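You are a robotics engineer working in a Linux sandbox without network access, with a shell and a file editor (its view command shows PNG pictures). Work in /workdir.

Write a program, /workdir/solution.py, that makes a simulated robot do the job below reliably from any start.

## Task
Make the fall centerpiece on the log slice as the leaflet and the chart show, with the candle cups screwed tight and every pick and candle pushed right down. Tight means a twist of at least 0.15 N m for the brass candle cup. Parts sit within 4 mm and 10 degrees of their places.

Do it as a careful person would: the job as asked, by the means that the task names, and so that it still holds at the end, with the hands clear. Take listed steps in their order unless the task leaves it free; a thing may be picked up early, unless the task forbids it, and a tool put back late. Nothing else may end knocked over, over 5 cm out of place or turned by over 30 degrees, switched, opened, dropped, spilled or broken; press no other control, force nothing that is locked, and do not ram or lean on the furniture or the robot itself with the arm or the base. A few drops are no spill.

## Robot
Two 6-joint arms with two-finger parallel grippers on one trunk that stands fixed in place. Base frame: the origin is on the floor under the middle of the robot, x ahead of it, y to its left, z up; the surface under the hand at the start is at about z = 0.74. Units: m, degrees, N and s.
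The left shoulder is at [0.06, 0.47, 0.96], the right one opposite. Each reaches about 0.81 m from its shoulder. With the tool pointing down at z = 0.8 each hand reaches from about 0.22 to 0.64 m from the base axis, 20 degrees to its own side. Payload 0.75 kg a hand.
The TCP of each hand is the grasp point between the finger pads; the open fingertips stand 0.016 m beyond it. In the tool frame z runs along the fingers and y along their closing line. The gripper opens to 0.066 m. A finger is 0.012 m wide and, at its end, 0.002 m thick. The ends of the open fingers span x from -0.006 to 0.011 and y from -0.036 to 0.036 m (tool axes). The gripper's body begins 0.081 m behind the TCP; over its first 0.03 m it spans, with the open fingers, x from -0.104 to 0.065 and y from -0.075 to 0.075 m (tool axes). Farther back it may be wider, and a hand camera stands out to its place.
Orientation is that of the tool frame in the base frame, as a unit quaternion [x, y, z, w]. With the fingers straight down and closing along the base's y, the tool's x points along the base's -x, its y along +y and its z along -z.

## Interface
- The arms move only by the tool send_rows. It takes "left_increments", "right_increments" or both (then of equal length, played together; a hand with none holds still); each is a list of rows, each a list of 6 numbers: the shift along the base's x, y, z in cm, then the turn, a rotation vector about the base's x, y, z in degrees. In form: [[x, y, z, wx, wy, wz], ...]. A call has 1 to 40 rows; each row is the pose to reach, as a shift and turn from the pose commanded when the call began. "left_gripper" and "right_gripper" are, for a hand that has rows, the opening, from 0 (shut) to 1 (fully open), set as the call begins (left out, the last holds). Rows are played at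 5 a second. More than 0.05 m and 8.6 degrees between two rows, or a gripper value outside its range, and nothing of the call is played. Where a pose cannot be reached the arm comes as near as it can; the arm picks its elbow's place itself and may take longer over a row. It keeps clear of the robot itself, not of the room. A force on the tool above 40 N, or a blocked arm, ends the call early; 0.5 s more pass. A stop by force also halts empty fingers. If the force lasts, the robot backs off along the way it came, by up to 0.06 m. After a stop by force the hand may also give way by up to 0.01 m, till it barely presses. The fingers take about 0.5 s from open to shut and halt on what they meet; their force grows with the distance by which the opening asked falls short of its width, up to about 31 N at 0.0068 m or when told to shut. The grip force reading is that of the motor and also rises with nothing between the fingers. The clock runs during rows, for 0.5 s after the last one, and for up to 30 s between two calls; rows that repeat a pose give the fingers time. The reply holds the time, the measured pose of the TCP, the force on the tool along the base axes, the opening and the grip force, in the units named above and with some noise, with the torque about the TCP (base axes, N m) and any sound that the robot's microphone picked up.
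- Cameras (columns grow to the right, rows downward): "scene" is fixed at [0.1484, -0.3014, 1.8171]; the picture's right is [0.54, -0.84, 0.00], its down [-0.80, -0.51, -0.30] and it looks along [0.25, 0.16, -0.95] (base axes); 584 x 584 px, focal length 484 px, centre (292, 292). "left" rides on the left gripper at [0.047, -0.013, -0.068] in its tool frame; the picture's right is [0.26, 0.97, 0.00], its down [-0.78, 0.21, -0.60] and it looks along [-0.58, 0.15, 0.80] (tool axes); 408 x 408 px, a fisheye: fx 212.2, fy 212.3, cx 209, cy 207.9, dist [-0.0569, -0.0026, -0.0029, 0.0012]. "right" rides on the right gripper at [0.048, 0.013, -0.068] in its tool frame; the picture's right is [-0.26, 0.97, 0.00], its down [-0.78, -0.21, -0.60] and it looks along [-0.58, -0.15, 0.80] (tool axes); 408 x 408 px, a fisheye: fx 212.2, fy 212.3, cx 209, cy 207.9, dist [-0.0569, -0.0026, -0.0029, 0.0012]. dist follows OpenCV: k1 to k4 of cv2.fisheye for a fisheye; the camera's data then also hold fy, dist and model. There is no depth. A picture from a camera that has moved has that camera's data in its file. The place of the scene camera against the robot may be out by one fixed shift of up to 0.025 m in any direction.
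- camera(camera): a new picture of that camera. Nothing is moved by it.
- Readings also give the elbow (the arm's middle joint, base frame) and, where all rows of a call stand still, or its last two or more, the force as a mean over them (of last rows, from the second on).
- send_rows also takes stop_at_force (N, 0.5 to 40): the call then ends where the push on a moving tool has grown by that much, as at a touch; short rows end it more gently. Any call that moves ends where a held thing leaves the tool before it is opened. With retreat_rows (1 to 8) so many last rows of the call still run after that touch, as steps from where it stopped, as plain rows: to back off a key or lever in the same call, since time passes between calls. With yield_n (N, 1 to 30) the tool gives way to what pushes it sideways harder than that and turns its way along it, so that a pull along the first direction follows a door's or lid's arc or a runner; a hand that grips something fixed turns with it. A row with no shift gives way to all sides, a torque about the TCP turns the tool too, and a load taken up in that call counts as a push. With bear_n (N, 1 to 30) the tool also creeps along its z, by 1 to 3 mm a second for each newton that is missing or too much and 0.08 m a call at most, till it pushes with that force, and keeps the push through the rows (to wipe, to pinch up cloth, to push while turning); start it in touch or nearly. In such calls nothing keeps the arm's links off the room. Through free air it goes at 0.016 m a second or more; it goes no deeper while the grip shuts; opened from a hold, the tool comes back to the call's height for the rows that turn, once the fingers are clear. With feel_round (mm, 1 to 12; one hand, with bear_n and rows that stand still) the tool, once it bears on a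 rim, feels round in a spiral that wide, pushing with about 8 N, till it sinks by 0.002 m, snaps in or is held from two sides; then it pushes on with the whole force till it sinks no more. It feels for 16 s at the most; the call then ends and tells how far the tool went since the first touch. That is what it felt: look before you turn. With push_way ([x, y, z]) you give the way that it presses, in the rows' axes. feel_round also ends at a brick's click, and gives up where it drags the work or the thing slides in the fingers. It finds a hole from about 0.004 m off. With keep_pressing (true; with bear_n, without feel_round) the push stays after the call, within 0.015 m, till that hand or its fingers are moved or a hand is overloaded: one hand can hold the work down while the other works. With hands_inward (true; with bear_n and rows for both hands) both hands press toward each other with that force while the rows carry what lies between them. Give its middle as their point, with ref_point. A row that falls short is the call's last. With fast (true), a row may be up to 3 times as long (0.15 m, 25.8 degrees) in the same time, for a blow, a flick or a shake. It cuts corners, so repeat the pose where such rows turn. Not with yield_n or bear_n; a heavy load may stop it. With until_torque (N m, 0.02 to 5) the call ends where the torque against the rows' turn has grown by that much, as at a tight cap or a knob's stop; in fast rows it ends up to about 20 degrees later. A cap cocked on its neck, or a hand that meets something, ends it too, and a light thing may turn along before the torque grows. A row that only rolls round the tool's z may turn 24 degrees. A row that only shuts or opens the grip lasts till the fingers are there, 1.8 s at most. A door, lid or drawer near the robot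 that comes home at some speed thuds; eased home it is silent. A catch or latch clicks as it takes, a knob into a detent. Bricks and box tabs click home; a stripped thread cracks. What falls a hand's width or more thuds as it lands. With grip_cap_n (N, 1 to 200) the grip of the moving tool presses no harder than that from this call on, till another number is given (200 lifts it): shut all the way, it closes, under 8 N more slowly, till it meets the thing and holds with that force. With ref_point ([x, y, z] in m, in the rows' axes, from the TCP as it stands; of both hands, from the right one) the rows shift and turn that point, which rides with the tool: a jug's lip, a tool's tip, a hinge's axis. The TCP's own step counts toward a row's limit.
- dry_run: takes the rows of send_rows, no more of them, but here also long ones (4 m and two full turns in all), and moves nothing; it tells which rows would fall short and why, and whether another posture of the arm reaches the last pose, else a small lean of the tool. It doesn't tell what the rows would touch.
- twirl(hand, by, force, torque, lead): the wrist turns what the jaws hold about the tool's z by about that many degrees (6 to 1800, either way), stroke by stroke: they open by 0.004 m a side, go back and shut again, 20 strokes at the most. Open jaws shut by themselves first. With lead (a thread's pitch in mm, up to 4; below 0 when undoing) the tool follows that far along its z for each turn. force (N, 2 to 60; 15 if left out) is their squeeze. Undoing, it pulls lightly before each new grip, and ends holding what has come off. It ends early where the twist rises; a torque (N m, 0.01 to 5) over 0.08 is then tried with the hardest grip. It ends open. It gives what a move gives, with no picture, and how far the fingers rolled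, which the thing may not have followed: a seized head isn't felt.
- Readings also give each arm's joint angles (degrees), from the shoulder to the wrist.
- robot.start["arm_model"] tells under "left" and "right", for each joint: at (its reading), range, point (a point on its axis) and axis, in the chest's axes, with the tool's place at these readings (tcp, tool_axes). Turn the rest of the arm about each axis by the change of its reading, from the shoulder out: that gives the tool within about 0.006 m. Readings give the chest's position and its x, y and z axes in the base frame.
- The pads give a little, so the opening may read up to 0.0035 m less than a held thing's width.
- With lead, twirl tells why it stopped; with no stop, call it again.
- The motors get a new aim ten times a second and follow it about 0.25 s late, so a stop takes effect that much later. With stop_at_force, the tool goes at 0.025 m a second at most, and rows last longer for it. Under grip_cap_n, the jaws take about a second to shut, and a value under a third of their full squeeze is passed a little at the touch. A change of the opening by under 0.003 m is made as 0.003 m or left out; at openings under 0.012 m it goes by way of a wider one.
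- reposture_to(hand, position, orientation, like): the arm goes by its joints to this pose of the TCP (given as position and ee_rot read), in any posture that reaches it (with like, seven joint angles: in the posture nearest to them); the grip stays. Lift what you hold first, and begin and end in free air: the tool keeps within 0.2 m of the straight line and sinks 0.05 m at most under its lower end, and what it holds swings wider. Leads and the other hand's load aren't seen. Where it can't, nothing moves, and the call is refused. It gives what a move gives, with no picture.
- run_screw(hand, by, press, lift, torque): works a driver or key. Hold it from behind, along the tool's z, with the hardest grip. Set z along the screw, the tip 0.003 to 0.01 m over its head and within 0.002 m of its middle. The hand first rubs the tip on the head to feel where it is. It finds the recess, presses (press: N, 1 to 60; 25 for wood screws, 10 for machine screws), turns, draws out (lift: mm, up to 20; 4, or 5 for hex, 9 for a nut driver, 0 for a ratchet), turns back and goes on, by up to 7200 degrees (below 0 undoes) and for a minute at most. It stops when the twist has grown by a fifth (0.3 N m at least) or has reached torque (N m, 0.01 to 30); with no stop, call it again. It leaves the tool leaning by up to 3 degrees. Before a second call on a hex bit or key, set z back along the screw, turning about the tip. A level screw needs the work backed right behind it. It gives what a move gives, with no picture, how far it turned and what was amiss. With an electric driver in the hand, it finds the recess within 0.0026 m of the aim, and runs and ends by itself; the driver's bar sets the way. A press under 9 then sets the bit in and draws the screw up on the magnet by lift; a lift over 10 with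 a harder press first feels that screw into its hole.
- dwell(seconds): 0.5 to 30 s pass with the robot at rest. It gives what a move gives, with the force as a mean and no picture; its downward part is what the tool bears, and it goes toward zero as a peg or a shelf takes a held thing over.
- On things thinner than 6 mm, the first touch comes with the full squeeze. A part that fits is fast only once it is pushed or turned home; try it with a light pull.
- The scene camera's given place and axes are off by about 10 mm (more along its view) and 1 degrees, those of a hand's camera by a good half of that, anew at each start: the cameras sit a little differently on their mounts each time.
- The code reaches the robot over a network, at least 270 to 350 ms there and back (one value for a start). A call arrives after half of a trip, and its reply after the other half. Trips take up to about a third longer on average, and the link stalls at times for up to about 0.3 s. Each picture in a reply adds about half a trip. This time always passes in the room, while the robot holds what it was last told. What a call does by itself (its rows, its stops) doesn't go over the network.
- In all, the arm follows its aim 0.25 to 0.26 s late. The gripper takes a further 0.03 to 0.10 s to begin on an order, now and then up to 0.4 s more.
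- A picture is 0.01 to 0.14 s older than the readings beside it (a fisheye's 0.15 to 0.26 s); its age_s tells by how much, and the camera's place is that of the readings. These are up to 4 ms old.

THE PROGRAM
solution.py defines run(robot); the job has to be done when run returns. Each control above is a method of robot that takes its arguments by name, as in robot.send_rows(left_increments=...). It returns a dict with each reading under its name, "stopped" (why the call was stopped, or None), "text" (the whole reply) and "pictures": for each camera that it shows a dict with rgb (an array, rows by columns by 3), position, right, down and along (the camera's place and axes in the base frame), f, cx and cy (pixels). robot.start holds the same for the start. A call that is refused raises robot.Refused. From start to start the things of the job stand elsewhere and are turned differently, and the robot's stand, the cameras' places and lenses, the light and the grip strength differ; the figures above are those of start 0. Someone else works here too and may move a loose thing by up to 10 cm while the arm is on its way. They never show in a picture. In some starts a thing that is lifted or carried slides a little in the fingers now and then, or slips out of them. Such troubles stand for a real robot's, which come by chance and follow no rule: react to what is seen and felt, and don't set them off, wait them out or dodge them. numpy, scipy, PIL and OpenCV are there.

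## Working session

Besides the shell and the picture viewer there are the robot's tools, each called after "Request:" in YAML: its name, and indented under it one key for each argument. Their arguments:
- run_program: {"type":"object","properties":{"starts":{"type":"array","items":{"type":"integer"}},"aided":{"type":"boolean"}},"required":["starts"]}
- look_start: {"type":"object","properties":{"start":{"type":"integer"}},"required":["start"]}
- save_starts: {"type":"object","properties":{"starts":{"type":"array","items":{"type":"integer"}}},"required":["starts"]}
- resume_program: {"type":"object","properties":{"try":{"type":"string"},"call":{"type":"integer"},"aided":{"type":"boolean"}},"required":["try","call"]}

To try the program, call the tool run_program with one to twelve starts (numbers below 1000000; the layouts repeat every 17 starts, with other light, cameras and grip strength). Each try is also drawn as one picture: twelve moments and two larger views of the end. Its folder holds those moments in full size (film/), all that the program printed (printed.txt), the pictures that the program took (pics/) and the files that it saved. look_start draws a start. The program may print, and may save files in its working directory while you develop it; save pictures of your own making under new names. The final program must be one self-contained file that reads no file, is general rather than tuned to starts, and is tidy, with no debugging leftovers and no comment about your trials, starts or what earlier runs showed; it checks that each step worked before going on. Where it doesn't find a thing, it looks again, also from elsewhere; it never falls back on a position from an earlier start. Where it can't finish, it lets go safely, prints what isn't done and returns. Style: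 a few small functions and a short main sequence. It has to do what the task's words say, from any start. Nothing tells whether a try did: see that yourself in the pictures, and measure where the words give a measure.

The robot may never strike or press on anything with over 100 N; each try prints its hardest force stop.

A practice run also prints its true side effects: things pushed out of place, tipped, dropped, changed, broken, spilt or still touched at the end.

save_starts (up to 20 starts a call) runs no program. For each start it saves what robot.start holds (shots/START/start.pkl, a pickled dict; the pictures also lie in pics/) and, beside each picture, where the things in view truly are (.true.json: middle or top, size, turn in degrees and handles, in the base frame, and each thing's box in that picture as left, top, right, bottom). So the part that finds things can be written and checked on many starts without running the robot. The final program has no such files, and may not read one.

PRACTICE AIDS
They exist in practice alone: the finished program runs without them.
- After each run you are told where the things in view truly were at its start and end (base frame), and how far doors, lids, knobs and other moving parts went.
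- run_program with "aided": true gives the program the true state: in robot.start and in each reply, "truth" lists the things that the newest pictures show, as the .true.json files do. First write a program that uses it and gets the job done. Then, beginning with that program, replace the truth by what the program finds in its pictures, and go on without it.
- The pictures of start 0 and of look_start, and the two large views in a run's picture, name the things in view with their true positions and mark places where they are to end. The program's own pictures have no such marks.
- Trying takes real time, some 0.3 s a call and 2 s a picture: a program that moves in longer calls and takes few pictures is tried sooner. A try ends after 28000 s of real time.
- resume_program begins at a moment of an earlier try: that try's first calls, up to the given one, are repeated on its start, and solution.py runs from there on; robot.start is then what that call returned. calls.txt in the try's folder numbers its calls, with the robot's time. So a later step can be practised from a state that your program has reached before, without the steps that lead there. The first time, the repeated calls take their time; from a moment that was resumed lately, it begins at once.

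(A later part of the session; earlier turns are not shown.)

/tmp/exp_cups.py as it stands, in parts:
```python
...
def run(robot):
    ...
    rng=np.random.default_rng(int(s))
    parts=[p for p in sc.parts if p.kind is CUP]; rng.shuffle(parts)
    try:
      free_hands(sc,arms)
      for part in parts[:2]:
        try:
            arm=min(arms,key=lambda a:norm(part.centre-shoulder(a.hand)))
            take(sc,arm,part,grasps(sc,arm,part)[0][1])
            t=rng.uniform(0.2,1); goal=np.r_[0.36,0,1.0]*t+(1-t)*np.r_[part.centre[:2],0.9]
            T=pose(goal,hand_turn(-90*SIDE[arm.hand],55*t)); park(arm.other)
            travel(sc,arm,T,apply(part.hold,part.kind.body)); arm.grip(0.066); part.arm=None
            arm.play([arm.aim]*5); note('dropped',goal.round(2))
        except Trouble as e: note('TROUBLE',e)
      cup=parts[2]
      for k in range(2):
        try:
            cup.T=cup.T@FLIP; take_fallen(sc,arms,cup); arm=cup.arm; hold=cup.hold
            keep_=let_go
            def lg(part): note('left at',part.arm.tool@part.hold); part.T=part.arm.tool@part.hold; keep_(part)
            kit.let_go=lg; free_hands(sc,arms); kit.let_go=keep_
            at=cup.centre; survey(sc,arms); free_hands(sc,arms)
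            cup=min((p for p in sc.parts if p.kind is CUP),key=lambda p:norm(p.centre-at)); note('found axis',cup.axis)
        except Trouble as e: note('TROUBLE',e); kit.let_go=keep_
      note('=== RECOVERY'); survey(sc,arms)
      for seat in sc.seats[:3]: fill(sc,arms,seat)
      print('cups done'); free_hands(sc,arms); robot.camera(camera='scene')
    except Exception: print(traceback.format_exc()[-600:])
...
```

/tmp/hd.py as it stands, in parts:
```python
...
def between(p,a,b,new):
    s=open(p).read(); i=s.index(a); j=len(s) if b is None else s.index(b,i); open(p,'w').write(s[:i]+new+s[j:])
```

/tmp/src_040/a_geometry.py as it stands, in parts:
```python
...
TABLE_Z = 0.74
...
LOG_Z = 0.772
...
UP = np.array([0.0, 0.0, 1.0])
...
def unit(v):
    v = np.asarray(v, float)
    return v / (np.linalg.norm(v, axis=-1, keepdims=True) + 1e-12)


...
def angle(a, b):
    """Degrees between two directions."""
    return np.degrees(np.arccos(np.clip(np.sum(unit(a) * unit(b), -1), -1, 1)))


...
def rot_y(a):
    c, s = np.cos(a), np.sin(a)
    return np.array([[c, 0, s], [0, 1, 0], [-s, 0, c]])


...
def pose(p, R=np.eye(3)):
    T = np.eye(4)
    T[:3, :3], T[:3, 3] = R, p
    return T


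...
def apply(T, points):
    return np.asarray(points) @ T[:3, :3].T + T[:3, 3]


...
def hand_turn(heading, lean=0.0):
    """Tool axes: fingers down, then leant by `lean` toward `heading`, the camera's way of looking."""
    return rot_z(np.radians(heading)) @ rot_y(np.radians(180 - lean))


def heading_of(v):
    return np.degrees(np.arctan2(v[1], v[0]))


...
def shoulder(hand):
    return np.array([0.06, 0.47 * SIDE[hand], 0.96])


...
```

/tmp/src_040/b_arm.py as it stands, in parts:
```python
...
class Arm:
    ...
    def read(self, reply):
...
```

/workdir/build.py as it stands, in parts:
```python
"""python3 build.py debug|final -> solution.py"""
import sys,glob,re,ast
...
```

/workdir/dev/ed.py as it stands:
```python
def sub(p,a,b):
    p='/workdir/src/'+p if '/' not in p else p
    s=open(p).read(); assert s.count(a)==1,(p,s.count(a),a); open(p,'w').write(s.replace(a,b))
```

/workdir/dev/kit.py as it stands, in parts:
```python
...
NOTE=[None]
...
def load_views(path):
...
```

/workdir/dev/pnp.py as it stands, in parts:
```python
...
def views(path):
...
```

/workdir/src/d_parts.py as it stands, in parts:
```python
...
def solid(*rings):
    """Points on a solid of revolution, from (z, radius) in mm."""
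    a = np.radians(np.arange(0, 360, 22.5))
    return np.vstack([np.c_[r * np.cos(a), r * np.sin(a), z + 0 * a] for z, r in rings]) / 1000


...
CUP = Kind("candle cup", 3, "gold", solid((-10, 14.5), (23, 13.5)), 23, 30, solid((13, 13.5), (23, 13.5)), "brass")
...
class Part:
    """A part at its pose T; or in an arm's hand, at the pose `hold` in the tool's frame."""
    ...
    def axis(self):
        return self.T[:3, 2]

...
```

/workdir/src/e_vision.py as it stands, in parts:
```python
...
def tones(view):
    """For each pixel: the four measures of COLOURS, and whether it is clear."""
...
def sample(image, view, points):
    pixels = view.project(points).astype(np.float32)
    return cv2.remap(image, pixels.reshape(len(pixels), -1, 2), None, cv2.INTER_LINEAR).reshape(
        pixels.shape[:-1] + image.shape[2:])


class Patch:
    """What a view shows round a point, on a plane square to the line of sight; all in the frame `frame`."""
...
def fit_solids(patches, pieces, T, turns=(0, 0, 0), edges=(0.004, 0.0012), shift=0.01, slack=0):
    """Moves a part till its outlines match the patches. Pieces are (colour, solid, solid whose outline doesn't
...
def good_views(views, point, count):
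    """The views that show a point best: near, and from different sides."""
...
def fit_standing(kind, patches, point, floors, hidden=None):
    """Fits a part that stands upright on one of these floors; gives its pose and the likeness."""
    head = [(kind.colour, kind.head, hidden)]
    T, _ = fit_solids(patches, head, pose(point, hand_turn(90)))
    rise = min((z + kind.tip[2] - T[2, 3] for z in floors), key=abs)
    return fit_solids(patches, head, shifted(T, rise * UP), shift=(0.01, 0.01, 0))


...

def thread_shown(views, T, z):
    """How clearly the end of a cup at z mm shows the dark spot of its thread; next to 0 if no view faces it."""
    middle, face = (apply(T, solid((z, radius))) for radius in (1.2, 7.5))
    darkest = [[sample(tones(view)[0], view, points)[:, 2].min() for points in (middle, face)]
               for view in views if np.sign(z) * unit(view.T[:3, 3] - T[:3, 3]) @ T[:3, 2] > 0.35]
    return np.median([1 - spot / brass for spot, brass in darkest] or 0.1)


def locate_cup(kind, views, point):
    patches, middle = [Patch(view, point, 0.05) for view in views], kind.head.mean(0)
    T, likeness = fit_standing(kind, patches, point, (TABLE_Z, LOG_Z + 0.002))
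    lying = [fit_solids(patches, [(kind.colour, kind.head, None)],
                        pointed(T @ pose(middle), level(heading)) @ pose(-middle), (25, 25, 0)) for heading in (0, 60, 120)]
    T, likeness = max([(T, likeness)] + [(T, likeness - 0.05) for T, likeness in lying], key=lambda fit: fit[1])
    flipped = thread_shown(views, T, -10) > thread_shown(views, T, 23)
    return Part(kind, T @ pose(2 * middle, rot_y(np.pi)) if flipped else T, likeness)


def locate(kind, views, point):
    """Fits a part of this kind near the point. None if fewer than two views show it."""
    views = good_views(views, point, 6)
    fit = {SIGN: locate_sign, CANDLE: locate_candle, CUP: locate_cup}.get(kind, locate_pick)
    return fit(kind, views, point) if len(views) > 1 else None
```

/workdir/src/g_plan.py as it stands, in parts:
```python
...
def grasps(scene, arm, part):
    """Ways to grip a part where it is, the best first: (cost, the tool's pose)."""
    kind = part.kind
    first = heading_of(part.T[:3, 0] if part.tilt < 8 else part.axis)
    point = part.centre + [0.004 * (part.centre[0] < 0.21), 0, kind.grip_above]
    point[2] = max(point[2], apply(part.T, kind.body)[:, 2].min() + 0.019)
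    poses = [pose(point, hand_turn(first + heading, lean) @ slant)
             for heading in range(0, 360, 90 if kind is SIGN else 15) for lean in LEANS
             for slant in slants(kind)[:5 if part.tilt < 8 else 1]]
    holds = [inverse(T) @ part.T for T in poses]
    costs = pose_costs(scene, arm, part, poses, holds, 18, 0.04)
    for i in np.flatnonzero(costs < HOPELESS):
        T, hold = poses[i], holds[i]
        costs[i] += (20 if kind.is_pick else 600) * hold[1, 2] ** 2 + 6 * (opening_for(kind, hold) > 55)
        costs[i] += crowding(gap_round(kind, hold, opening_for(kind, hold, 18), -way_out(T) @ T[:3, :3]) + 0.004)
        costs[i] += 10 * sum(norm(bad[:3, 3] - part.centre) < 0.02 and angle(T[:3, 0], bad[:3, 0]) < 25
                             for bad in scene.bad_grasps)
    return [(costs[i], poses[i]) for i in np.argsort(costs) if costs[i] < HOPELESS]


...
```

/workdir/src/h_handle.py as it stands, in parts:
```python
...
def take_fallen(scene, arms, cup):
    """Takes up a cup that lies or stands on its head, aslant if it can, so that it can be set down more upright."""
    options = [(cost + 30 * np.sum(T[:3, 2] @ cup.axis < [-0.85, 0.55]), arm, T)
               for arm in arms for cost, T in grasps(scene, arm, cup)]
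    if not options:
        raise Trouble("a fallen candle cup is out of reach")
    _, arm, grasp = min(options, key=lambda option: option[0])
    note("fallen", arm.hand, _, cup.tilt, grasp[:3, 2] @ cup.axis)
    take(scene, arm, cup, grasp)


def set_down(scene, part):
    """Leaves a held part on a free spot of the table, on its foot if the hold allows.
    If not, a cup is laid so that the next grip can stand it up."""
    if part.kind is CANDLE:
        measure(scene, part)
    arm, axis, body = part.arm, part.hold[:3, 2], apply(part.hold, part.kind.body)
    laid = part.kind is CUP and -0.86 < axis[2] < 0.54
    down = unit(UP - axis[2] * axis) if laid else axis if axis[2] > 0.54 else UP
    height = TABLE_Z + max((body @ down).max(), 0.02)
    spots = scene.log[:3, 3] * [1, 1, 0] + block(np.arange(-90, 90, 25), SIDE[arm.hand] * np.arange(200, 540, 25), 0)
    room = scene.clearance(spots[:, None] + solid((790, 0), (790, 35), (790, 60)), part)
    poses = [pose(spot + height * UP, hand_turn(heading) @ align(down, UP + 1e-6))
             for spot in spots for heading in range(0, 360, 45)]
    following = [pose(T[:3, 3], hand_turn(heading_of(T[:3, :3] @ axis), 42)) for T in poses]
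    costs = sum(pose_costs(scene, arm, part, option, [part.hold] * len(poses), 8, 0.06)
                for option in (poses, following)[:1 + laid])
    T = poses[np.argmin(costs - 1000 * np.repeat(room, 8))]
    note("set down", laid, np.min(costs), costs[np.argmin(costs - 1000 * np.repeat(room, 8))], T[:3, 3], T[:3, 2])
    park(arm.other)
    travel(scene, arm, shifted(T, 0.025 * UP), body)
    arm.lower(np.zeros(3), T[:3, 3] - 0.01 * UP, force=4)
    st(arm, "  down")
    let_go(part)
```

```bash
cd /workdir && cat > /tmp/ed1.py <<'EOF'
exec(open('/workdir/dev/hd.py').read())
between(V,'def thread_shown','def locate(kind','''def thread_shown(views, T, z):
    """How clearly the end of a cup at z mm shows the dark spot of its thread; None if no view faces it."""
    middle, face = (apply(T, solid((z, radius))) for radius in (1.2, 7.5))
    darkest = [[sample(tones(view)[0], view, points)[:, 2].min() for points in (middle, face)]
               for view in views if np.sign(z) * unit(view.T[:3, 3] - T[:3, 3]) @ T[:3, 2] > 0.25]
    return np.median([1 - spot / brass for spot, brass in darkest] or (0.1 if abs(T[2, 2]) > 0.7 else -0.13))


def locate_cup(kind, views, point):
    patches, middle = [Patch(view, point, 0.05) for view in views[:6]], kind.head.mean(0)
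    standing = fit_standing(kind, patches, point, (TABLE_Z, LOG_Z + 0.002))
    centre = apply(standing[0], middle) - 0.002 * UP
    lying = [fit_solids(patches, [(kind.colour, kind.head, None)], pose(centre, hand_turn(heading, 90)) @ pose(-middle),
                        (25, 0, 0), shift=(0, 0.01, 0.01)) for heading in (0, 60, 120)]
    T, likeness = max([standing] + lying, key=lambda fit: fit[1])
    flipped = thread_shown(views, T, -10) > thread_shown(views, T, 23)
    return Part(kind, T @ pose(2 * middle, rot_y(np.pi)) if flipped else T, likeness)


''')
sub(V,'None if no view faces it.','a middling value if no view faces it.')
sub(V,'views = good_views(views, point, 6)\n    fit =','views = good_views(views, point, 16 if kind is CUP else 6)\n    fit =')
sub(H,'cost + 30 * np.sum(T[:3, 2] @ cup.axis < [-0.85, 0.55])','cost + np.interp(angle(T[:3, 2], cup.axis), (42, 52, 132, 142), (0, 30, 30, 60))')
sub(H,'''    laid = part.kind is CUP and -0.86 < axis[2] < 0.54
    down = unit(UP - axis[2] * axis) if laid else axis if axis[2] > 0.54 else UP''','''    laid = part.kind is CUP and 52 < angle(axis, UP) < 142
    down = unit(UP - axis[2] * axis) if laid else axis if angle(axis, UP) <= 52 else UP''')
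sub(G,'.min() + 0.019)','.min() + 0.02)')
EOF
python3 /tmp/ed1.py && cat src/f_survey.py && grep -n "def angle" -A5 src/a_geometry.py && grep -n "def hand_turn" -A8 src/a_geometry.py; cat /tmp/ld.py; cat dev/kit.py | head -80
```

```text
# ------------------------------------------------------------------ survey

def sweep(arm, log):
    """Pictures of the table on this arm's side of the log, from a grid of places above it."""
    views, side = [], SIDE[arm.hand]
    for row, y in enumerate((0.10, 0.23, 0.36, 0.49)):
        for x in (-0.18, -0.07, 0.04, 0.15)[::(-1) ** row]:
            target = np.r_[log[:2, 3] + [x, y * side], TABLE_Z]
            outward = target - shoulder(arm.hand)
            lean = np.clip(90 * (norm(outward[:2]) - 0.38), -12, 25)
            q = within_reach(arm, camera_pose(arm, target, heading_of(outward), lean, 0, 0.33, (-0.15, 0, 1)), 1.0)
            if q is not None:
                arm.swing(q, rest=3, opening=0.066)
                views.append(arm.look())
    arm.white = table_grey(views)
    return views


def pile_up(views, layers, corner, shape, step):
    """Sums, at a lattice of points, the images that `layers` makes of each view."""
    axes = [c + s * np.arange(n) for c, n, s in zip(corner, shape, step)]
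    total = np.zeros(shape + layers(views[0]).shape[2:], np.float32)
    for view in views:
        i, j = (np.flatnonzero(np.abs(axes[k] - view.T[k, 3]) < 0.33) for k in (0, 1))
        if len(i) and len(j):
            points = np.stack(np.meshgrid(axes[0][i], axes[1][j], axes[2], indexing="ij"), -1)
            total[i[0]:i[-1] + 1, j[0]:j[-1] + 1] += sample(layers(view), view, points)
    return total


def spot_parts(views, log, kind):
    """The parts of a kind that these views show, the likeliest first."""
    def layers(view):
        values, clear = tones(view)
        return np.dstack([share(values, kind.colour) * clear, clear])

    corner, step = np.r_[0.14, log[1, 3] - 0.68, 0.746], np.array([0.005, 0.005, 0.012])
    total = pile_up(views, layers, corner, (int((log[0, 3] + 0.1) / 0.005), 272, 10), step)
    coloured, size = total[..., 0] / (total[..., 1] + 0.7), 1.8 if kind.is_pick else 1.0
    blob = ndimage.gaussian_filter(coloured, (size, size, 0.5)) - ndimage.gaussian_filter(coloured, (5, 5, 0.5))
    peaks = np.argwhere((blob == ndimage.maximum_filter(blob, (7, 7, 19))) & (blob > 0.2))
    peaks = sorted(peaks, key=lambda p: -blob[tuple(p)])[:kind.count + 5]
    found = [part for part in (locate(kind, views, corner + step * p) for p in peaks) if part]
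    for part in found:
        x, _, z = part.centre
        on_the_chart = x > log[0, 3] + 0.17 + 0.58 * (z - TABLE_Z)
        too_high = z > LOG_Z + 0.01 + kind.tip[2] * np.cos(np.radians(min(part.tilt, 50)))
        too_low = min(z, apply(part.T, kind.tip)[2] + 0.022) < TABLE_Z
        part.likeness -= 0.45 * (on_the_chart or too_high or too_low or x < 0.17)
    parts = []
    for part in sorted(found, key=lambda part: -part.likeness):
        if part.likeness > 0.5 and all(norm(part.centre - p.centre) > 0.025 for p in parts):
            parts.append(part)
    return parts


def relief(views, log):
    """Heights of whatever stands on the table, from where the views' patterns agree:
    (corner, step, heights, the racks' cells)."""
    def layers(view):
        light = np.log(view.rgb.mean(2, dtype=np.float32) + 10)
        clear = cv2.erode(tones(view)[1], disc(4))
        pattern = np.tanh((blur(light, 1.8) - blur(light, 4.5)) / 0.03) * clear
        return np.dstack([pattern, pattern ** 2, clear])

    corner, step = np.r_[0.14, log[1, 3] - 0.75, TABLE_Z], 0.005
    total, squares, count = np.moveaxis(pile_up(views, layers, corner, (120, 300, 22), [step] * 3), -1, 0)
    pairs = np.maximum(count - 1, 0)
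    agreement = (ndimage.gaussian_filter(total ** 2 - squares, 1.3)
                 / (ndimage.gaussian_filter((squares + 0.15 * count) * pairs, 1.3) + 3))
    heights = ndimage.median_filter(agreement.argmax(2) * (agreement.max(2) > 0.3), 3)
    return corner, step, TABLE_Z + step * heights, racks(views, log, corner, step, heights.shape)


def racks(views, log, corner, step, shape):
    """Which cells of the table are covered by a wooden rack."""
    def layers(view):
        values, clear = tones(view)
        return np.dstack([share(values, "wood") * clear, clear])

    wood, count = np.moveaxis(pile_up(views, layers, np.r_[corner[:2], RACK_Z], shape + (1,), [step] * 3)[:, :, 0], -1, 0)
    wooden = np.uint8(wood > 0.7 * (count + 0.3))
    cv2.circle(wooden, np.rint((log[1::-1, 3] - corner[1::-1]) / step).astype(int), round(1.06 * LOG_RADIUS / step), 0, -1)
    covered = np.zeros_like(wooden)
    for outline in cv2.findContours(wooden, cv2.RETR_EXTERNAL, cv2.CHAIN_APPROX_SIMPLE)[0]:
        if cv2.contourArea(outline) * step ** 2 > 0.012:
            cv2.fillConvexPoly(covered, np.rint(cv2.boxPoints(cv2.minAreaRect(outline))).astype(np.int32), 1)
    return covered > 0
35:def angle(a, b):
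36-    """Degrees between two directions."""
37-    return np.degrees(np.arccos(np.clip(np.sum(unit(a) * unit(b), -1), -1, 1)))
38-
39-
40-def turn(vector):
89:def hand_turn(heading, lean=0.0):
90-    """Tool axes: fingers down, then leant by `lean` toward `heading`, the camera's way of looking."""
91-    return rot_z(np.radians(heading)) @ rot_y(np.radians(180 - lean))
92-
93-
94-def heading_of(v):
95-    return np.degrees(np.arctan2(v[1], v[0]))
96-
97-
import sys,glob,types; sys.path.insert(0,'/workdir/dev')
from kit import *
import kit
def offline(run,n):
    d=pickle.load(open('runs/%s/snap%04d.pkl'%(run,n),'rb')); K={k.name:k for k in KINDS}
    sc=Scene(d['log']); sc.bad_grasps=d['bad']; sc.corner,sc.step,room,sc.back=d['room']; sc.room=room.astype(np.float32)
    for nm,T,l,s in d['parts']:
        p=Part(K[nm],T,l); p.seat=None if s is None else sc.seats[s] if isinstance(s,int) else Seat(K[nm],*s); sc.parts.append(p)
    arms=[]
    for h,(m,w,aim) in zip(('right','left'),d['arms']):
        a=Arm.__new__(Arm); a.hand,a.model,a.white,a.aim=h,m,w,aim; arms.append(a)
    arms[0].other,arms[1].other=arms[1],arms[0]
    return sc,arms
"""development glue: loads the source parts, records every call"""
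import glob,pickle,time,numpy as np
np.set_printoptions(precision=4,suppress=True,linewidth=170)
NOTE=[None]
def note(*a):
    if NOTE[0] is None: print(*a)
    else: print(*a,file=NOTE[0],flush=True)
for _f in sorted(glob.glob('/workdir/src/*.py')): exec(compile(open(_f).read(),_f,'exec'))
class Tap:
    def __init__(s,robot):
        s._r=robot; s.start=robot.start; s.Refused=robot.Refused; s.n=0; s.log=[]; s.truth=robot.start.get('truth'); NOTE[0]=open('notes.txt','w')
    def __getattr__(s,name):
        def f(**k):
            r=getattr(s._r,name)(**k); s.n+=name!='dry_run' or 1
            if r.get('stopped'): note('   [%d stopped: %s]'%(s.n,r['stopped']))
            s.log.append((name,k,{a:b for a,b in r.items() if a!='pictures'}))
            if r.get('truth'): s.truth=r['truth']
            return r
        return f
    def save(s): pickle.dump((s.start,s.log),open('log.pkl','wb'))
def make_arms(robot):
    L,R=Arm(robot,'left'),Arm(robot,'right'); L.other,R.other=R,L; return L,R
def extra(r):
    return ' | '.join(l for l in r['text'].split('\n') if not l.startswith(('left_','right_','chest','time_s','left joints','right joints')))
def resume(robot,path):
    robot=Tap(robot); L,R=make_arms(robot); s=pickle.load(open(path,'rb')); L.model,R.model=s[:2]
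    return robot,L,R,s[2]
def snap(arm,name):
    v=arm.look(); cv2.imwrite(name+'.png',v.rgb[...,::-1]); return v
def st(arm,tag='',pt=(0,0,0)):
    note(tag,'p',(apply(arm.tool,pt)*1e3).round(1),'tilt %.1f'%angle(arm.tool[:3,2],-UP),'F',arm.force,'Tq',arm.reply[arm.hand+'_ft_torque'],'w',arm.width,arm.reply[arm.hand+'_grip_force'],extra(arm.reply))
def save_views(views,path):
    pickle.dump([dict(hand=v.arm.hand,white=v.arm.white,hands=v.hands,q=v.q,rgb=v.rgb,focal=v.focal,centre=v.centre,dist=v.dist,tool=v.tool,T=v.T,told=v.told) for v in views],open(path,'wb'))
def load_views(path):
    import types
    out=[]; arms={}
    for d in pickle.load(open(path,'rb')):
        v=View.__new__(View); v.__dict__.update(d); out.append(v)
        v.arm=arms.setdefault(d['hand'],types.SimpleNamespace(hand=d['hand'],white=d.get('white')))
        if 'hands' not in d: v.hands=[(v.tool,0.066)]
    for a in arms.values():
        if a.white is None: a.white=table_grey([v for v in out if v.arm is a])
    return out
def ortho(v,x0,x1,y0,y1,z,res=0.001):
    xs=np.arange(x1,x0,-res); ys=np.arange(y1,y0,-res)
    P=np.zeros((len(xs),len(ys),3)); P[...,0]=xs[:,None]; P[...,1]=ys[None]; P[...,2]=z
    px=v.project(P).astype(np.float32)
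    return cv2.remap(v.rgb,px[...,0],px[...,1],cv2.INTER_CUBIC)[...,::-1].copy()
def crop(v,p,half=0.04,n=300,up=UP):
    d=unit(p-v.T[:3,3]); a=np.cross(d,up)
    if norm(a)<0.2: a=np.cross(d,[1,0,0])
    a=unit(a); b=np.cross(d,a); s=np.linspace(-half,half,n)
    P=p+s[None,:,None]*a+s[:,None,None]*b
    px=v.project(P).astype(np.float32)
    return cv2.remap(v.rgb,px[...,0],px[...,1],cv2.INTER_CUBIC)[...,::-1].copy()
def sheet(ims,cols,path='/tmp/m.png'):
    ims=list(ims)+[np.zeros_like(ims[0])]*(-len(ims)%cols)
    cv2.imwrite(path,np.vstack([np.hstack(ims[i:i+cols]) for i in range(0,len(ims),cols)]))
KK=np.array([73,285,244,40,70,8.])
def cmdq(arm,q,n=3,**o):
    A,B=forward(arm.hand,arm.aim),forward(arm.hand,q); row=np.r_[100*(B[:3,3]-A[:3,3]),np.degrees(turn_vector(B[:3,:3]@A[:3,:3].T))]
    r=arm.rows([row/2]+[row]*n,**o); arm.aim=q; return r
def tru(robot,name,near):
    c=[t for t in robot.truth if name in t['name']]
    if not c: return None
    t=min(c,key=lambda t:norm(np.array(t['centre'])-near))
    return t if norm(np.array(t['centre'])-near)<0.05 else None
def trus(robot,name,near):
    t=tru(robot,name,near); return None if t is None else (t['centre'],t['tilt'],t['foot_top_z'])
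SURVEYS=sorted(glob.glob('/workdir/runs/024_start*'))+['/workdir/runs/023_start%d'%i for i in (0,1,2,7)]
def run_truth(run):
    import os
    if os.path.exists(run+'/truth.pkl'): return pickle.load(open(run+'/truth.pkl','rb'))
    start,lg=pickle.load(open(run+'/log.pkl','rb')); out=[]
    for r in [start]+[c[2] for c in lg]:
        for t in r.get('truth') or []:
            if not any(u['name']==t['name'] and norm(np.subtract(u['centre'],t['centre']))<0.01 for u in out): out.append(t)
    pickle.dump(out,open(run+'/truth.pkl','wb')); return out
KEPT=[]
def keep(patches,kind,hold):
```

```bash
cd /workdir && cat > /tmp/ds4.py <<'EOF'
exec(open('/tmp/ld.py').read())
kit.NOTE[0]=open('/dev/null','w')
D=pickle.load(open('/tmp/cupset.pkl','rb'))
ims=[]
for i,(f,m,a,l,t) in enumerate(D):
    vs=load_views(f); p=locate(CUP,vs,m)
    more=good_views(vs,m,16)
    print(i,'old tilt %3d new %3d'%(angle(a,-UP),p.tilt),'agree %.2f'%(a@p.axis),'l %.2f'%p.likeness,'top %.2f foot %.2f'%(thread_shown(more,p.T,-10),thread_shown(more,p.T,23)),'z %.3f'%p.centre[2])
EOF
timeout 550 python3 /tmp/ds4.py
```

```text
0 old tilt 179 new 179 agree 1.00 l 0.88 top 0.10 foot 0.35 z 0.750
1 old tilt 105 new  89 agree -0.96 l 0.83 top -0.85 foot -0.23 z 0.789
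2 old tilt  93 new  89 agree 1.00 l 0.84 top -0.30 foot -0.13 z 0.755
3 old tilt 179 new 179 agree 1.00 l 0.86 top 0.10 foot 0.37 z 0.750
4 old tilt  97 new  89 agree 0.99 l 0.83 top -0.38 foot -0.13 z 0.755
5 old tilt 100 new  90 agree -0.98 l 0.82 top -1.15 foot -0.19 z 0.789
6 old tilt 179 new 179 agree 1.00 l 0.78 top 0.10 foot 0.46 z 0.750
7 old tilt  84 new  90 agree 1.00 l 0.82 top -1.46 foot -0.03 z 0.755
8 old tilt  90 new  90 agree 1.00 l 0.82 top -1.24 foot 0.00 z 0.755
9 old tilt   0 new   0 agree 1.00 l 0.83 top -0.54 foot 0.10 z 0.763
10 old tilt   0 new   0 agree 1.00 l 0.76 top -0.61 foot 0.10 z 0.763
11 old tilt  95 new  90 agree 0.99 l 0.87 top -1.89 foot -0.13 z 0.755
12 old tilt  86 new  90 agree 1.00 l 0.85 top -1.69 foot -0.13 z 0.755
13 old tilt   0 new   0 agree 1.00 l 0.82 top -0.28 foot 0.10 z 0.763
14 old tilt   0 new  90 agree 0.00 l 0.82 top -0.13 foot 0.13 z 0.755
15 old tilt  95 new  90 agree -0.99 l 0.84 top -0.13 foot 0.19 z 0.755
16 old tilt  85 new  90 agree 0.99 l 0.83 top -0.99 foot 0.11 z 0.755
17 old tilt   0 new   0 agree 1.00 l 0.85 top -0.61 foot 0.10 z 0.763
18 old tilt   0 new   0 agree 1.00 l 0.84 top -0.49 foot 0.10 z 0.797
19 old tilt  87 new  90 agree 1.00 l 0.85 top -0.13 foot 0.06 z 0.755
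20 old tilt  91 new  90 agree 1.00 l 0.83 top -0.13 foot 0.01 z 0.755
21 old tilt   0 new   0 agree 1.00 l 0.88 top -0.60 foot 0.10 z 0.797
22 old tilt 179 new 179 agree 1.00 l 0.86 top 0.10 foot 0.41 z 0.750
23 old tilt  84 new  90 agree 0.99 l 0.84 top -0.13 foot 0.04 z 0.755
24 old tilt 179 new 179 agree 1.00 l 0.88 top 0.10 foot 0.51 z 0.750
25 old tilt  85 new  90 agree 1.00 l 0.81 top -0.13 foot 0.14 z 0.755
26 old tilt   0 new  89 agree 0.00 l 0.83 top -1.61 foot -0.13 z 0.755
27 old tilt  90 new  90 agree 1.00 l 0.86 top -0.75 foot -0.13 z 0.755
28 old tilt   0 new   0 agree 1.00 l 0.84 top -0.87 foot 0.10 z 0.763
29 old tilt  88 new  89 agree 1.00 l 0.82 top -0.13 foot 0.09 z 0.755
30 old tilt   0 new   0 agree 1.00 l 0.77 top -0.42 foot 0.10 z 0.763
31 old tilt  64 new  89 agree 0.90 l 0.77 top -2.24 foot 0.01 z 0.755
32 old tilt   0 new   0 agree 1.00 l 0.81 top -0.63 foot 0.10 z 0.763
33 old tilt  96 new  90 agree -0.99 l 0.84 top -0.13 foot -0.13 z 0.755
34 old tilt  68 new  90 agree 0.93 l 0.78 top -1.97 foot -0.03 z 0.755
35 old tilt  81 new  90 agree 0.99 l 0.84 top -0.13 foot -0.06 z 0.755
36 old tilt  98 new  90 agree 0.99 l 0.82 top -0.98 foot -0.13 z 0.755
37 old tilt  98 new  90 agree 0.99 l 0.85 top -0.44 foot -0.13 z 0.755
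38 old tilt   0 new   0 agree 1.00 l 0.79 top -0.14 foot 0.10 z 0.797
39 old tilt  91 new  89 agree 1.00 l 0.84 top -1.26 foot -0.13 z 0.755
40 old tilt 179 new 179 agree 1.00 l 0.72 top 0.10 foot 0.42 z 0.750
41 old tilt 179 new 179 agree 1.00 l 0.70 top 0.10 foot 0.48 z 0.750
42 old tilt  83 new  90 agree 0.99 l 0.84 top -0.13 foot 0.18 z 0.755
43 old tilt  85 new  90 agree 1.00 l 0.85 top -0.13 foot 0.16 z 0.755
44 old tilt   0 new   0 agree 1.00 l 0.82 top -0.41 foot 0.10 z 0.763
45 old tilt   0 new   0 agree 1.00 l 0.84 top -0.43 foot 0.10 z 0.763
46 old tilt   0 new   0 agree 1.00 l 0.79 top -0.34 foot 0.10 z 0.797
47 old tilt  94 new  90 agree 1.00 l 0.82 top -1.88 foot -0.13 z 0.755
48 old tilt  93 new  90 agree 1.00 l 0.84 top -1.68 foot -0.13 z 0.755
49 old tilt   0 new   0 agree 1.00 l 0.81 top -0.43 foot 0.10 z 0.763
```

```bash
cd /workdir && python3 - <<'EOF'
s=open('/tmp/exp_cups.py').read()
s=s.replace("t=rng.uniform(0.2,1); goal=np.r_[0.36,0,1.0]*t+(1-t)*np.r_[part.centre[:2],0.9]\n            T=pose(goal,hand_turn(-90*SIDE[arm.hand],55*t))","t=rng.uniform(0.7,1); goal=np.r_[part.centre[:2],0.85]\n            T=pose(goal,hand_turn(heading_of(goal-shoulder(arm.hand))+rng.uniform(-40,40),45*t))")
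s=s.replace("      cup=parts[2]\n","      cup=parts[2]; keep_=let_go\n").replace("            keep_=let_go\n","")
open('/tmp/exp_cups2.py','w').write(s); open('solution.py','w').write(s)
EOF
grep -n "goal" solution.py; ls runs | grep 040; cat /tmp/fc.py
```

```text
18:            t=rng.uniform(0.7,1); goal=np.r_[part.centre[:2],0.85]
19:            T=pose(goal,hand_turn(heading_of(goal-shoulder(arm.hand))+rng.uniform(-40,40),45*t)); park(arm.other)
21:            arm.play([arm.aim]*5); note('dropped',goal.round(2))
040_start122
040_start125
040_start126
040_start127
040_start128
040_start131
040_start132
040_start133
040_start134
040_start146
import sys,re
for l in open('/workdir/runs/%s/notes.txt'%sys.argv[1]):
    l=l.rstrip()
    if l.startswith('survey'): print('survey',' '.join(w for w in l.split() if w.startswith('can') and int(re.findall(r',(\d+)\)',w)[0])<815))
    elif re.search('fallen|set down|TROUBLE|dropped|===|found axis|DONE|plan|  met|  down|stopped|gripped',l): print(re.sub(r' Tq \[[^\]]*\]','',l)[:130])
```

Request:
run_program:
  starts: [128,146,125,131,133,134]
  aided: true

```text
start 128: the program ran to its end; ended at 2163 s after 1137 calls; force stops 0; side effects: none; picture: runs/042_start128/film.png
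truly, at the start (base frame, m): drilled log slice middle [0.491, -0.022, 0.76], turned -94.0 degrees; green hydrangea pick middle [0.55, -0.248, 0.783], turned -90.0 degrees; orange pumpkin pick middle [0.55, -0.32, 0.782], turned -43.0 degrees; red rose pick middle [0.607, -0.454, 0.753], turned -93.0 degrees; pine cone pick middle [0.477, -0.247, 0.787], turned 51.0 degrees; orange pumpkin pick middle [0.439, -0.405, 0.774], turned -39.0 degrees; white rose pick middle [0.479, -0.321, 0.777], turned 145.0 degrees; white rose pick middle [0.48, 0.198, 0.777], turned -168.0 degrees; orange pumpkin pick middle [0.606, 0.424, 0.774], turned 160.0 degrees; pine cone pick middle [0.551, 0.197, 0.787], turned -74.0 degrees; red rose pick middle [0.4, 0.378, 0.753], turned 57.0 degrees; orange pumpkin pick middle [0.478, 0.27, 0.782], turned 20.0 degrees; green hydrangea pick middle [0.55, 0.27, 0.783], turned 67.0 degrees; little chalk sign middle [0.621, 0.27, 0.782], turned -90.0 degrees; yellow taper candle middle [0.622, -0.32, 0.807], turned -90.0 degrees; yellow taper candle middle [0.622, 0.198, 0.807], turned -90.0 degrees
truly, at the end (base frame, m): drilled log slice middle [0.49, -0.023, 0.76], turned -94.0 degrees; green hydrangea pick middle [0.55, -0.248, 0.783], turned -90.0 degrees; orange pumpkin pick middle [0.55, -0.32, 0.782], turned -43.0 degrees; red rose pick middle [0.607, -0.454, 0.753], turned -93.0 degrees; pine cone pick middle [0.477, -0.247, 0.787], turned 51.0 degrees; orange pumpkin pick middle [0.439, -0.405, 0.774], turned -39.0 degrees; white rose pick middle [0.479, -0.321, 0.777], turned 145.0 degrees; white rose pick middle [0.48, 0.198, 0.777], turned -168.0 degrees; orange pumpkin pick middle [0.606, 0.424, 0.774], turned 160.0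 degrees; pine cone pick middle [0.551, 0.197, 0.787], turned -74.0 degrees; red rose pick middle [0.4, 0.378, 0.753], turned 57.0 degrees; orange pumpkin pick middle [0.478, 0.27, 0.782], turned 20.0 degrees; green hydrangea pick middle [0.55, 0.27, 0.783], turned 67.0 degrees; little chalk sign middle [0.621, 0.27, 0.782], turned -90.0 degrees; yellow taper candle middle [0.622, -0.32, 0.807], turned -90.0 degrees; yellow taper candle middle [0.622, 0.198, 0.807], turned -90.0 degrees
Looking again, as the candle cup did not come up with the hand.
Looking again, as a fallen candle cup is out of reach.
Looking again, as a fallen candle cup is out of reach.
Looking again, as a fallen candle cup is out of reach.
Looking again, as a fallen candle cup is out of reach.
Looking again, as a fallen candle cup is out of reach.
Looking again, as a fallen candle cup is out of reach.
Looking again, as a fallen candle cup is out of reach.
Looking again, as a fallen candle cup is out of reach.
Looking again, as a fallen candle cup is out of reach.
Traceback (most recent call last):
  File "solution.py", line 33, in run
    for seat in sc.seats[:3]: fill(sc,arms,seat)
                              ~~~~^^^^^^^^^^^^^^
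  File "/workdir/src/k_main.py", line 95, in fill
    raise Trouble("a %s could not be put in its place" % seat.kind.name)
kit.Trouble: a candle cup could not be put in its place

start 146: the program ran to its end; ended at 2850 s after 1408 calls; force stops 0; side effects: none; picture: runs/042_start146/film.png
truly, at the start (base frame, m): drilled log slice middle [0.484, -0.074, 0.76], turned -89.0 degrees; green hydrangea pick middle [0.55, -0.298, 0.783], turned -90.0 degrees; orange pumpkin pick middle [0.55, -0.37, 0.782], turned -43.0 degrees; red rose pick middle [0.622, -0.535, 0.753], turned 64.0 degrees; pine cone pick middle [0.43, -0.235, 0.769], turned 124.0 degrees; orange pumpkin pick middle [0.463, -0.475, 0.774], turned -105.0 degrees; white rose pick middle [0.479, -0.371, 0.777], turned 145.0 degrees; white rose pick middle [0.48, 0.148, 0.777], turned -168.0 degrees; orange pumpkin pick middle [0.559, 0.326, 0.774], turned -152.0 degrees; pine cone pick middle [0.551, 0.147, 0.787], turned -74.0 degrees; red rose pick middle [0.476, 0.293, 0.777], turned -27.0 degrees; orange pumpkin pick middle [0.478, 0.22, 0.782], turned 20.0 degrees; green hydrangea pick middle [0.55, 0.22, 0.783], turned 67.0 degrees; little chalk sign middle [0.621, 0.22, 0.782], turned -90.0 degrees; yellow taper candle middle [0.622, -0.37, 0.807], turned -90.0 degrees; yellow taper candle middle [0.622, 0.148, 0.807], turned -90.0 degrees
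truly, at the end (base frame, m): drilled log slice middle [0.476, -0.081, 0.76], turned -88.0 degrees; green hydrangea pick middle [0.55, -0.298, 0.783], turned -90.0 degrees; orange pumpkin pick middle [0.55, -0.37, 0.782], turned -43.0 degrees; red rose pick middle [0.622, -0.535, 0.753], turned 64.0 degrees; pine cone pick middle [0.409, -0.26, 0.763], turned -18.0 degrees; orange pumpkin pick middle [0.463, -0.475, 0.774], turned -105.0 degrees; white rose pick middle [0.479, -0.371, 0.777], turned 145.0 degrees; pine cone pick middle [0.551, 0.147, 0.787], turned -74.0 degrees; red rose pick middle [0.476, 0.293, 0.777], turned -27.0 degrees; yellow taper candle middle [0.622, -0.37, 0.807], turned -90.0 degrees; yellow taper candle middle [0.622, 0.148, 0.807], turned -90.0 degrees; brass candle cup middle [0.454, -0.045, 0.789], turned 130.0 degrees; brass candle cup middle [0.457, -0.118, 0.789], turned 65.0 degrees; brass candle cup middle [0.518, -0.079, 0.789], turned -138.0 degrees; flameless pillar candle middle [0.456, -0.63, 0.778], turned -90.0 degrees; red tape gun middle [0.519, 0.504, 0.769], turned 9.0 degrees
Looking again, as a candle cup has to be stood up.
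Looking again, as a candle cup has to be stood up.
Looking again, as the fingers met something beside the candle cup.
Looking again, as a candle cup has to be stood up.
Looking again, as a candle cup has to be stood up.
cups done

start 125: the program ran to its end; ended at 3226 s after 1691 calls; force stops 0; side effects: none; picture: runs/042_start125/film.png
truly, at the start (base frame, m): drilled log slice middle [0.382, -0.018, 0.76], turned -94.0 degrees; green hydrangea pick middle [0.4, -0.248, 0.783], turned -90.0 degrees; orange pumpkin pick middle [0.4, -0.32, 0.782], turned -43.0 degrees; red rose pick middle [0.424, -0.451, 0.753], turned -59.0 degrees; pine cone pick middle [0.327, -0.246, 0.787], turned 51.0 degrees; orange pumpkin pick middle [0.328, -0.392, 0.782], turned 98.0 degrees; white rose pick middle [0.33, -0.321, 0.777], turned 145.0 degrees; white rose pick middle [0.33, 0.198, 0.777], turned -168.0 degrees; orange pumpkin pick middle [0.427, 0.398, 0.774], turned -166.0 degrees; pine cone pick middle [0.4, 0.197, 0.787], turned -74.0 degrees; red rose pick middle [0.339, 0.382, 0.769], turned 164.0 degrees; orange pumpkin pick middle [0.328, 0.27, 0.782], turned 20.0 degrees; green hydrangea pick middle [0.4, 0.27, 0.783], turned 67.0 degrees; little chalk sign middle [0.471, 0.27, 0.782], turned -90.0 degrees; yellow taper candle middle [0.472, -0.32, 0.807], turned -90.0 degrees; yellow taper candle middle [0.472, 0.198, 0.807], turned -90.0 degrees
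truly, at the end (base frame, m): drilled log slice middle [0.381, -0.017, 0.76], turned -95.0 degrees; green hydrangea pick middle [0.4, -0.248, 0.783], turned -90.0 degrees; orange pumpkin pick middle [0.4, -0.32, 0.782], turned -43.0 degrees; red rose pick middle [0.424, -0.451, 0.753], turned -59.0 degrees; pine cone pick middle [0.327, -0.246, 0.787], turned 51.0 degrees; orange pumpkin pick middle [0.327, -0.393, 0.782], turned 98.0 degrees; white rose pick middle [0.33, -0.321, 0.777], turned 145.0 degrees; white rose pick middle [0.33, 0.198, 0.777], turned -168.0 degrees; orange pumpkin pick middle [0.427, 0.398, 0.774], turned -166.0 degrees; pine cone pick middle [0.4, 0.197, 0.787], turned -74.0 degrees; red rose pick middle [0.339, 0.382, 0.769], turned 164.0 degrees; orange pumpkin pick middle [0.328, 0.27, 0.782], turned 20.0 degrees; green hydrangea pick middle [0.4, 0.27, 0.783], turned 67.0 degrees; little chalk sign middle [0.471, 0.27, 0.782], turned -90.0 degrees; yellow taper candle middle [0.472, -0.32, 0.807], turned -90.0 degrees; yellow taper candle middle [0.472, 0.198, 0.807], turned -90.0 degrees
Looking again, as a candle cup has to be stood up.
Looking again, as a candle cup has to be stood up.
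Looking again, as a candle cup has to be stood up.
Looking again, as a candle cup has to be stood up.
Looking again, as a candle cup has to be stood up.
Looking again, as a candle cup has to be stood up.
cups done

start 131: the program ran to its end; ended at 3354 s after 1753 calls; force stops 0; side effects: cp cup2 on the floor; picture: runs/042_start131/film.png
truly, at the start (base frame, m): drilled log slice middle [0.486, -0.033, 0.76], turned -96.0 degrees; green hydrangea pick middle [0.55, -0.248, 0.783], turned -90.0 degrees; orange pumpkin pick middle [0.55, -0.32, 0.782], turned -43.0 degrees; red rose pick middle [0.586, -0.451, 0.753], turned -117.0 degrees; pine cone pick middle [0.477, -0.246, 0.787], turned 51.0 degrees; orange pumpkin pick middle [0.478, -0.392, 0.782], turned 98.0 degrees; white rose pick middle [0.48, -0.321, 0.777], turned 145.0 degrees; white rose pick middle [0.48, 0.198, 0.777], turned -168.0 degrees; orange pumpkin pick middle [0.554, 0.401, 0.774], turned -114.0 degrees; pine cone pick middle [0.55, 0.197, 0.787], turned -74.0 degrees; red rose pick middle [0.458, 0.398, 0.754], turned 156.0 degrees; orange pumpkin pick middle [0.478, 0.27, 0.782], turned 20.0 degrees; green hydrangea pick middle [0.55, 0.27, 0.783], turned 67.0 degrees; little chalk sign middle [0.621, 0.27, 0.782], turned -90.0 degrees; yellow taper candle middle [0.622, -0.32, 0.807], turned -90.0 degrees; yellow taper candle middle [0.622, 0.198, 0.807], turned -90.0 degrees
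truly, at the end (base frame, m): drilled log slice middle [0.484, -0.033, 0.76], turned -96.0 degrees; green hydrangea pick middle [0.55, -0.248, 0.783], turned -90.0 degrees; orange pumpkin pick middle [0.55, -0.32, 0.782], turned -43.0 degrees; red rose pick middle [0.586, -0.451, 0.753], turned -117.0 degrees; pine cone pick middle [0.477, -0.246, 0.787], turned 51.0 degrees; orange pumpkin pick middle [0.478, -0.392, 0.782], turned 98.0 degrees; white rose pick middle [0.48, -0.321, 0.777], turned 145.0 degrees; white rose pick middle [0.48, 0.198, 0.777], turned -168.0 degrees; orange pumpkin pick middle [0.554, 0.401, 0.774], turned -114.0 degrees; pine cone pick middle [0.55, 0.197, 0.787], turned -74.0 degrees; red rose pick middle [0.458, 0.398, 0.754], turned 156.0 degrees; orange pumpkin pick middle [0.478, 0.27, 0.782], turned 20.0 degrees; green hydrangea pick middle [0.55, 0.27, 0.783], turned 67.0 degrees; little chalk sign middle [0.621, 0.27, 0.782], turned -90.0 degrees; yellow taper candle middle [0.622, -0.32, 0.807], turned -90.0 degrees; yellow taper candle middle [0.622, 0.198, 0.807], turned -90.0 degrees
Looking again, as a candle cup has to be stood up.
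Looking again, as a candle cup has to be stood up.
Looking again, as a candle cup has to be stood up.
Looking again, as a candle cup has to be stood up.
Looking again, as a candle cup is not to be seen.
Looking again, as a candle cup is not to be seen.
Looking again, as a candle cup is not to be seen.
Looking again, as a candle cup is not to be seen.
Looking again, as a candle cup is not to be seen.
Looking again, as a candle cup is not to be seen.
Looking again, as a candle cup is not to be seen.
Looking again, as a candle cup is not to be seen.
Looking again, as a candle cup is not to be seen.
Looking again, as a candle cup is not to be seen.
Traceback (most recent call last):
  File "solution.py", line 33, in run
    for seat in sc.seats[:3]: fill(sc,arms,seat)
                              ~~~~^^^^^^^^^^^^^^
  File "/workdir/src/k_main.py", line 95, in fill
    raise Trouble("a %s could not be put in its place" % seat.kind.name)
kit.Trouble: a candle cup could not be put in its place

start 133: the program ran to its end; ended at 3144 s after 1615 calls; force stops 0; side effects: none; picture: runs/042_start133/film.png
truly, at the start (base frame, m): drilled log slice middle [0.461, -0.077, 0.76], turned -89.0 degrees; green hydrangea pick middle [0.55, -0.298, 0.783], turned -90.0 degrees; orange pumpkin pick middle [0.55, -0.37, 0.782], turned -43.0 degrees; red rose pick middle [0.613, -0.575, 0.753], turned -119.0 degrees; pine cone pick middle [0.477, -0.296, 0.787], turned 51.0 degrees; orange pumpkin pick middle [0.475, -0.493, 0.774], turned -123.0 degrees; white rose pick middle [0.48, -0.371, 0.777], turned 145.0 degrees; white rose pick middle [0.444, 0.152, 0.769], turned -89.0 degrees; orange pumpkin pick middle [0.549, 0.368, 0.774], turned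 15.0 degrees; pine cone pick middle [0.55, 0.147, 0.787], turned -74.0 degrees; red rose pick middle [0.363, 0.342, 0.753], turned 53.0 degrees; orange pumpkin pick middle [0.425, 0.22, 0.774], turned 28.0 degrees; green hydrangea pick middle [0.55, 0.22, 0.783], turned 67.0 degrees; little chalk sign middle [0.621, 0.22, 0.782], turned -90.0 degrees; yellow taper candle middle [0.622, -0.37, 0.807], turned -90.0 degrees; yellow taper candle middle [0.622, 0.148, 0.807], turned -90.0 degrees
truly, at the end (base frame, m): drilled log slice middle [0.458, -0.08, 0.76], turned -89.0 degrees; green hydrangea pick middle [0.55, -0.298, 0.783], turned -90.0 degrees; orange pumpkin pick middle [0.55, -0.37, 0.782], turned -43.0 degrees; red rose pick middle [0.613, -0.575, 0.753], turned -119.0 degrees; pine cone pick middle [0.477, -0.296, 0.787], turned 51.0 degrees; orange pumpkin pick middle [0.475, -0.493, 0.774], turned -123.0 degrees; white rose pick middle [0.48, -0.371, 0.777], turned 145.0 degrees; white rose pick middle [0.444, 0.152, 0.769], turned -89.0 degrees; orange pumpkin pick middle [0.549, 0.368, 0.774], turned 15.0 degrees; pine cone pick middle [0.55, 0.147, 0.787], turned -74.0 degrees; red rose pick middle [0.363, 0.342, 0.753], turned 53.0 degrees; orange pumpkin pick middle [0.425, 0.22, 0.774], turned 28.0 degrees; green hydrangea pick middle [0.55, 0.22, 0.783], turned 67.0 degrees; little chalk sign middle [0.621, 0.22, 0.782], turned -90.0 degrees; yellow taper candle middle [0.622, -0.37, 0.807], turned -90.0 degrees; yellow taper candle middle [0.622, 0.148, 0.807], turned -90.0 degrees
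Looking again, as a candle cup has to be stood up.
Looking again, as a candle cup has to be stood up.
Looking again, as the candle cup is not where it was.
Looking again, as a candle cup has to be stood up.
Looking again, as a candle cup has to be stood up.
Looking again, as a candle cup has to be stood up.
Looking again, as a candle cup has to be stood up.
cups done

start 134: the program ran to its end; ended at 3202 s after 1636 calls; force stops 0; side effects: none; picture: runs/042_start134/film.png
truly, at the start (base frame, m): drilled log slice middle [0.436, -0.062, 0.76], turned -91.0 degrees; green hydrangea pick middle [0.45, -0.298, 0.783], turned -90.0 degrees; orange pumpkin pick middle [0.45, -0.37, 0.782], turned -43.0 degrees; red rose pick middle [0.443, -0.547, 0.753], turned -51.0 degrees; pine cone pick middle [0.347, -0.286, 0.779], turned -109.0 degrees; orange pumpkin pick middle [0.237, -0.497, 0.774], turned -150.0 degrees; white rose pick middle [0.38, -0.371, 0.777], turned 145.0 degrees; white rose pick middle [0.38, 0.148, 0.777], turned -168.0 degrees; orange pumpkin pick middle [0.438, 0.424, 0.762], turned 63.0 degrees; pine cone pick middle [0.45, 0.147, 0.787], turned -74.0 degrees; red rose pick middle [0.334, 0.336, 0.753], turned -5.0 degrees; orange pumpkin pick middle [0.378, 0.22, 0.782], turned 20.0 degrees; green hydrangea pick middle [0.45, 0.22, 0.783], turned 67.0 degrees; little chalk sign middle [0.521, 0.22, 0.782], turned -90.0 degrees; yellow taper candle middle [0.522, -0.37, 0.807], turned -90.0 degrees; yellow taper candle middle [0.522, 0.148, 0.807], turned -90.0 degrees
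truly, at the end (base frame, m): drilled log slice middle [0.435, -0.063, 0.76], turned -92.0 degrees; green hydrangea pick middle [0.45, -0.298, 0.783], turned -90.0 degrees; orange pumpkin pick middle [0.45, -0.37, 0.782], turned -43.0 degrees; red rose pick middle [0.443, -0.547, 0.753], turned -51.0 degrees; pine cone pick middle [0.347, -0.286, 0.779], turned -109.0 degrees; orange pumpkin pick middle [0.237, -0.497, 0.774], turned -150.0 degrees; white rose pick middle [0.38, -0.371, 0.777], turned 145.0 degrees; white rose pick middle [0.38, 0.148, 0.777], turned -168.0 degrees; orange pumpkin pick middle [0.438, 0.424, 0.762], turned 63.0 degrees; pine cone pick middle [0.45, 0.147, 0.787], turned -74.0 degrees; red rose pick middle [0.334, 0.336, 0.753], turned -5.0 degrees; orange pumpkin pick middle [0.378, 0.22, 0.782], turned 20.0 degrees; green hydrangea pick middle [0.45, 0.22, 0.783], turned 67.0 degrees; little chalk sign middle [0.521, 0.22, 0.782], turned -90.0 degrees; yellow taper candle middle [0.522, -0.37, 0.807], turned -90.0 degrees; yellow taper candle middle [0.522, 0.148, 0.807], turned -90.0 degrees
Looking again, as a candle cup has to be stood up.
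Looking again, as a candle cup has to be stood up.
Looking again, as a candle cup has to be stood up.
Looking again, as a candle cup has to be stood up.
Looking again, as a fallen candle cup is out of reach.
Looking again, as a fallen candle cup is out of reach.
Looking again, as a fallen candle cup is out of reach.
Looking again, as a fallen candle cup is out of reach.
Looking again, as a fallen candle cup is out of reach.
Looking again, as a fallen candle cup is out of reach.
Looking again, as a fallen candle cup is out of reach.
Looking again, as a fallen candle cup is out of reach.
Looking again, as a fallen candle cup is out of reach.
Looking again, as a fallen candle cup is out of reach.
Traceback (most recent call last):
  File "solution.py", line 33, in run
    for seat in sc.seats[:3]: fill(sc,arms,seat)
                              ~~~~^^^^^^^^^^^^^^
  File "/workdir/src/k_main.py", line 95, in fill
    raise Trouble("a %s could not be put in its place" % seat.kind.name)
kit.Trouble: a candle cup could not be put in its place
```

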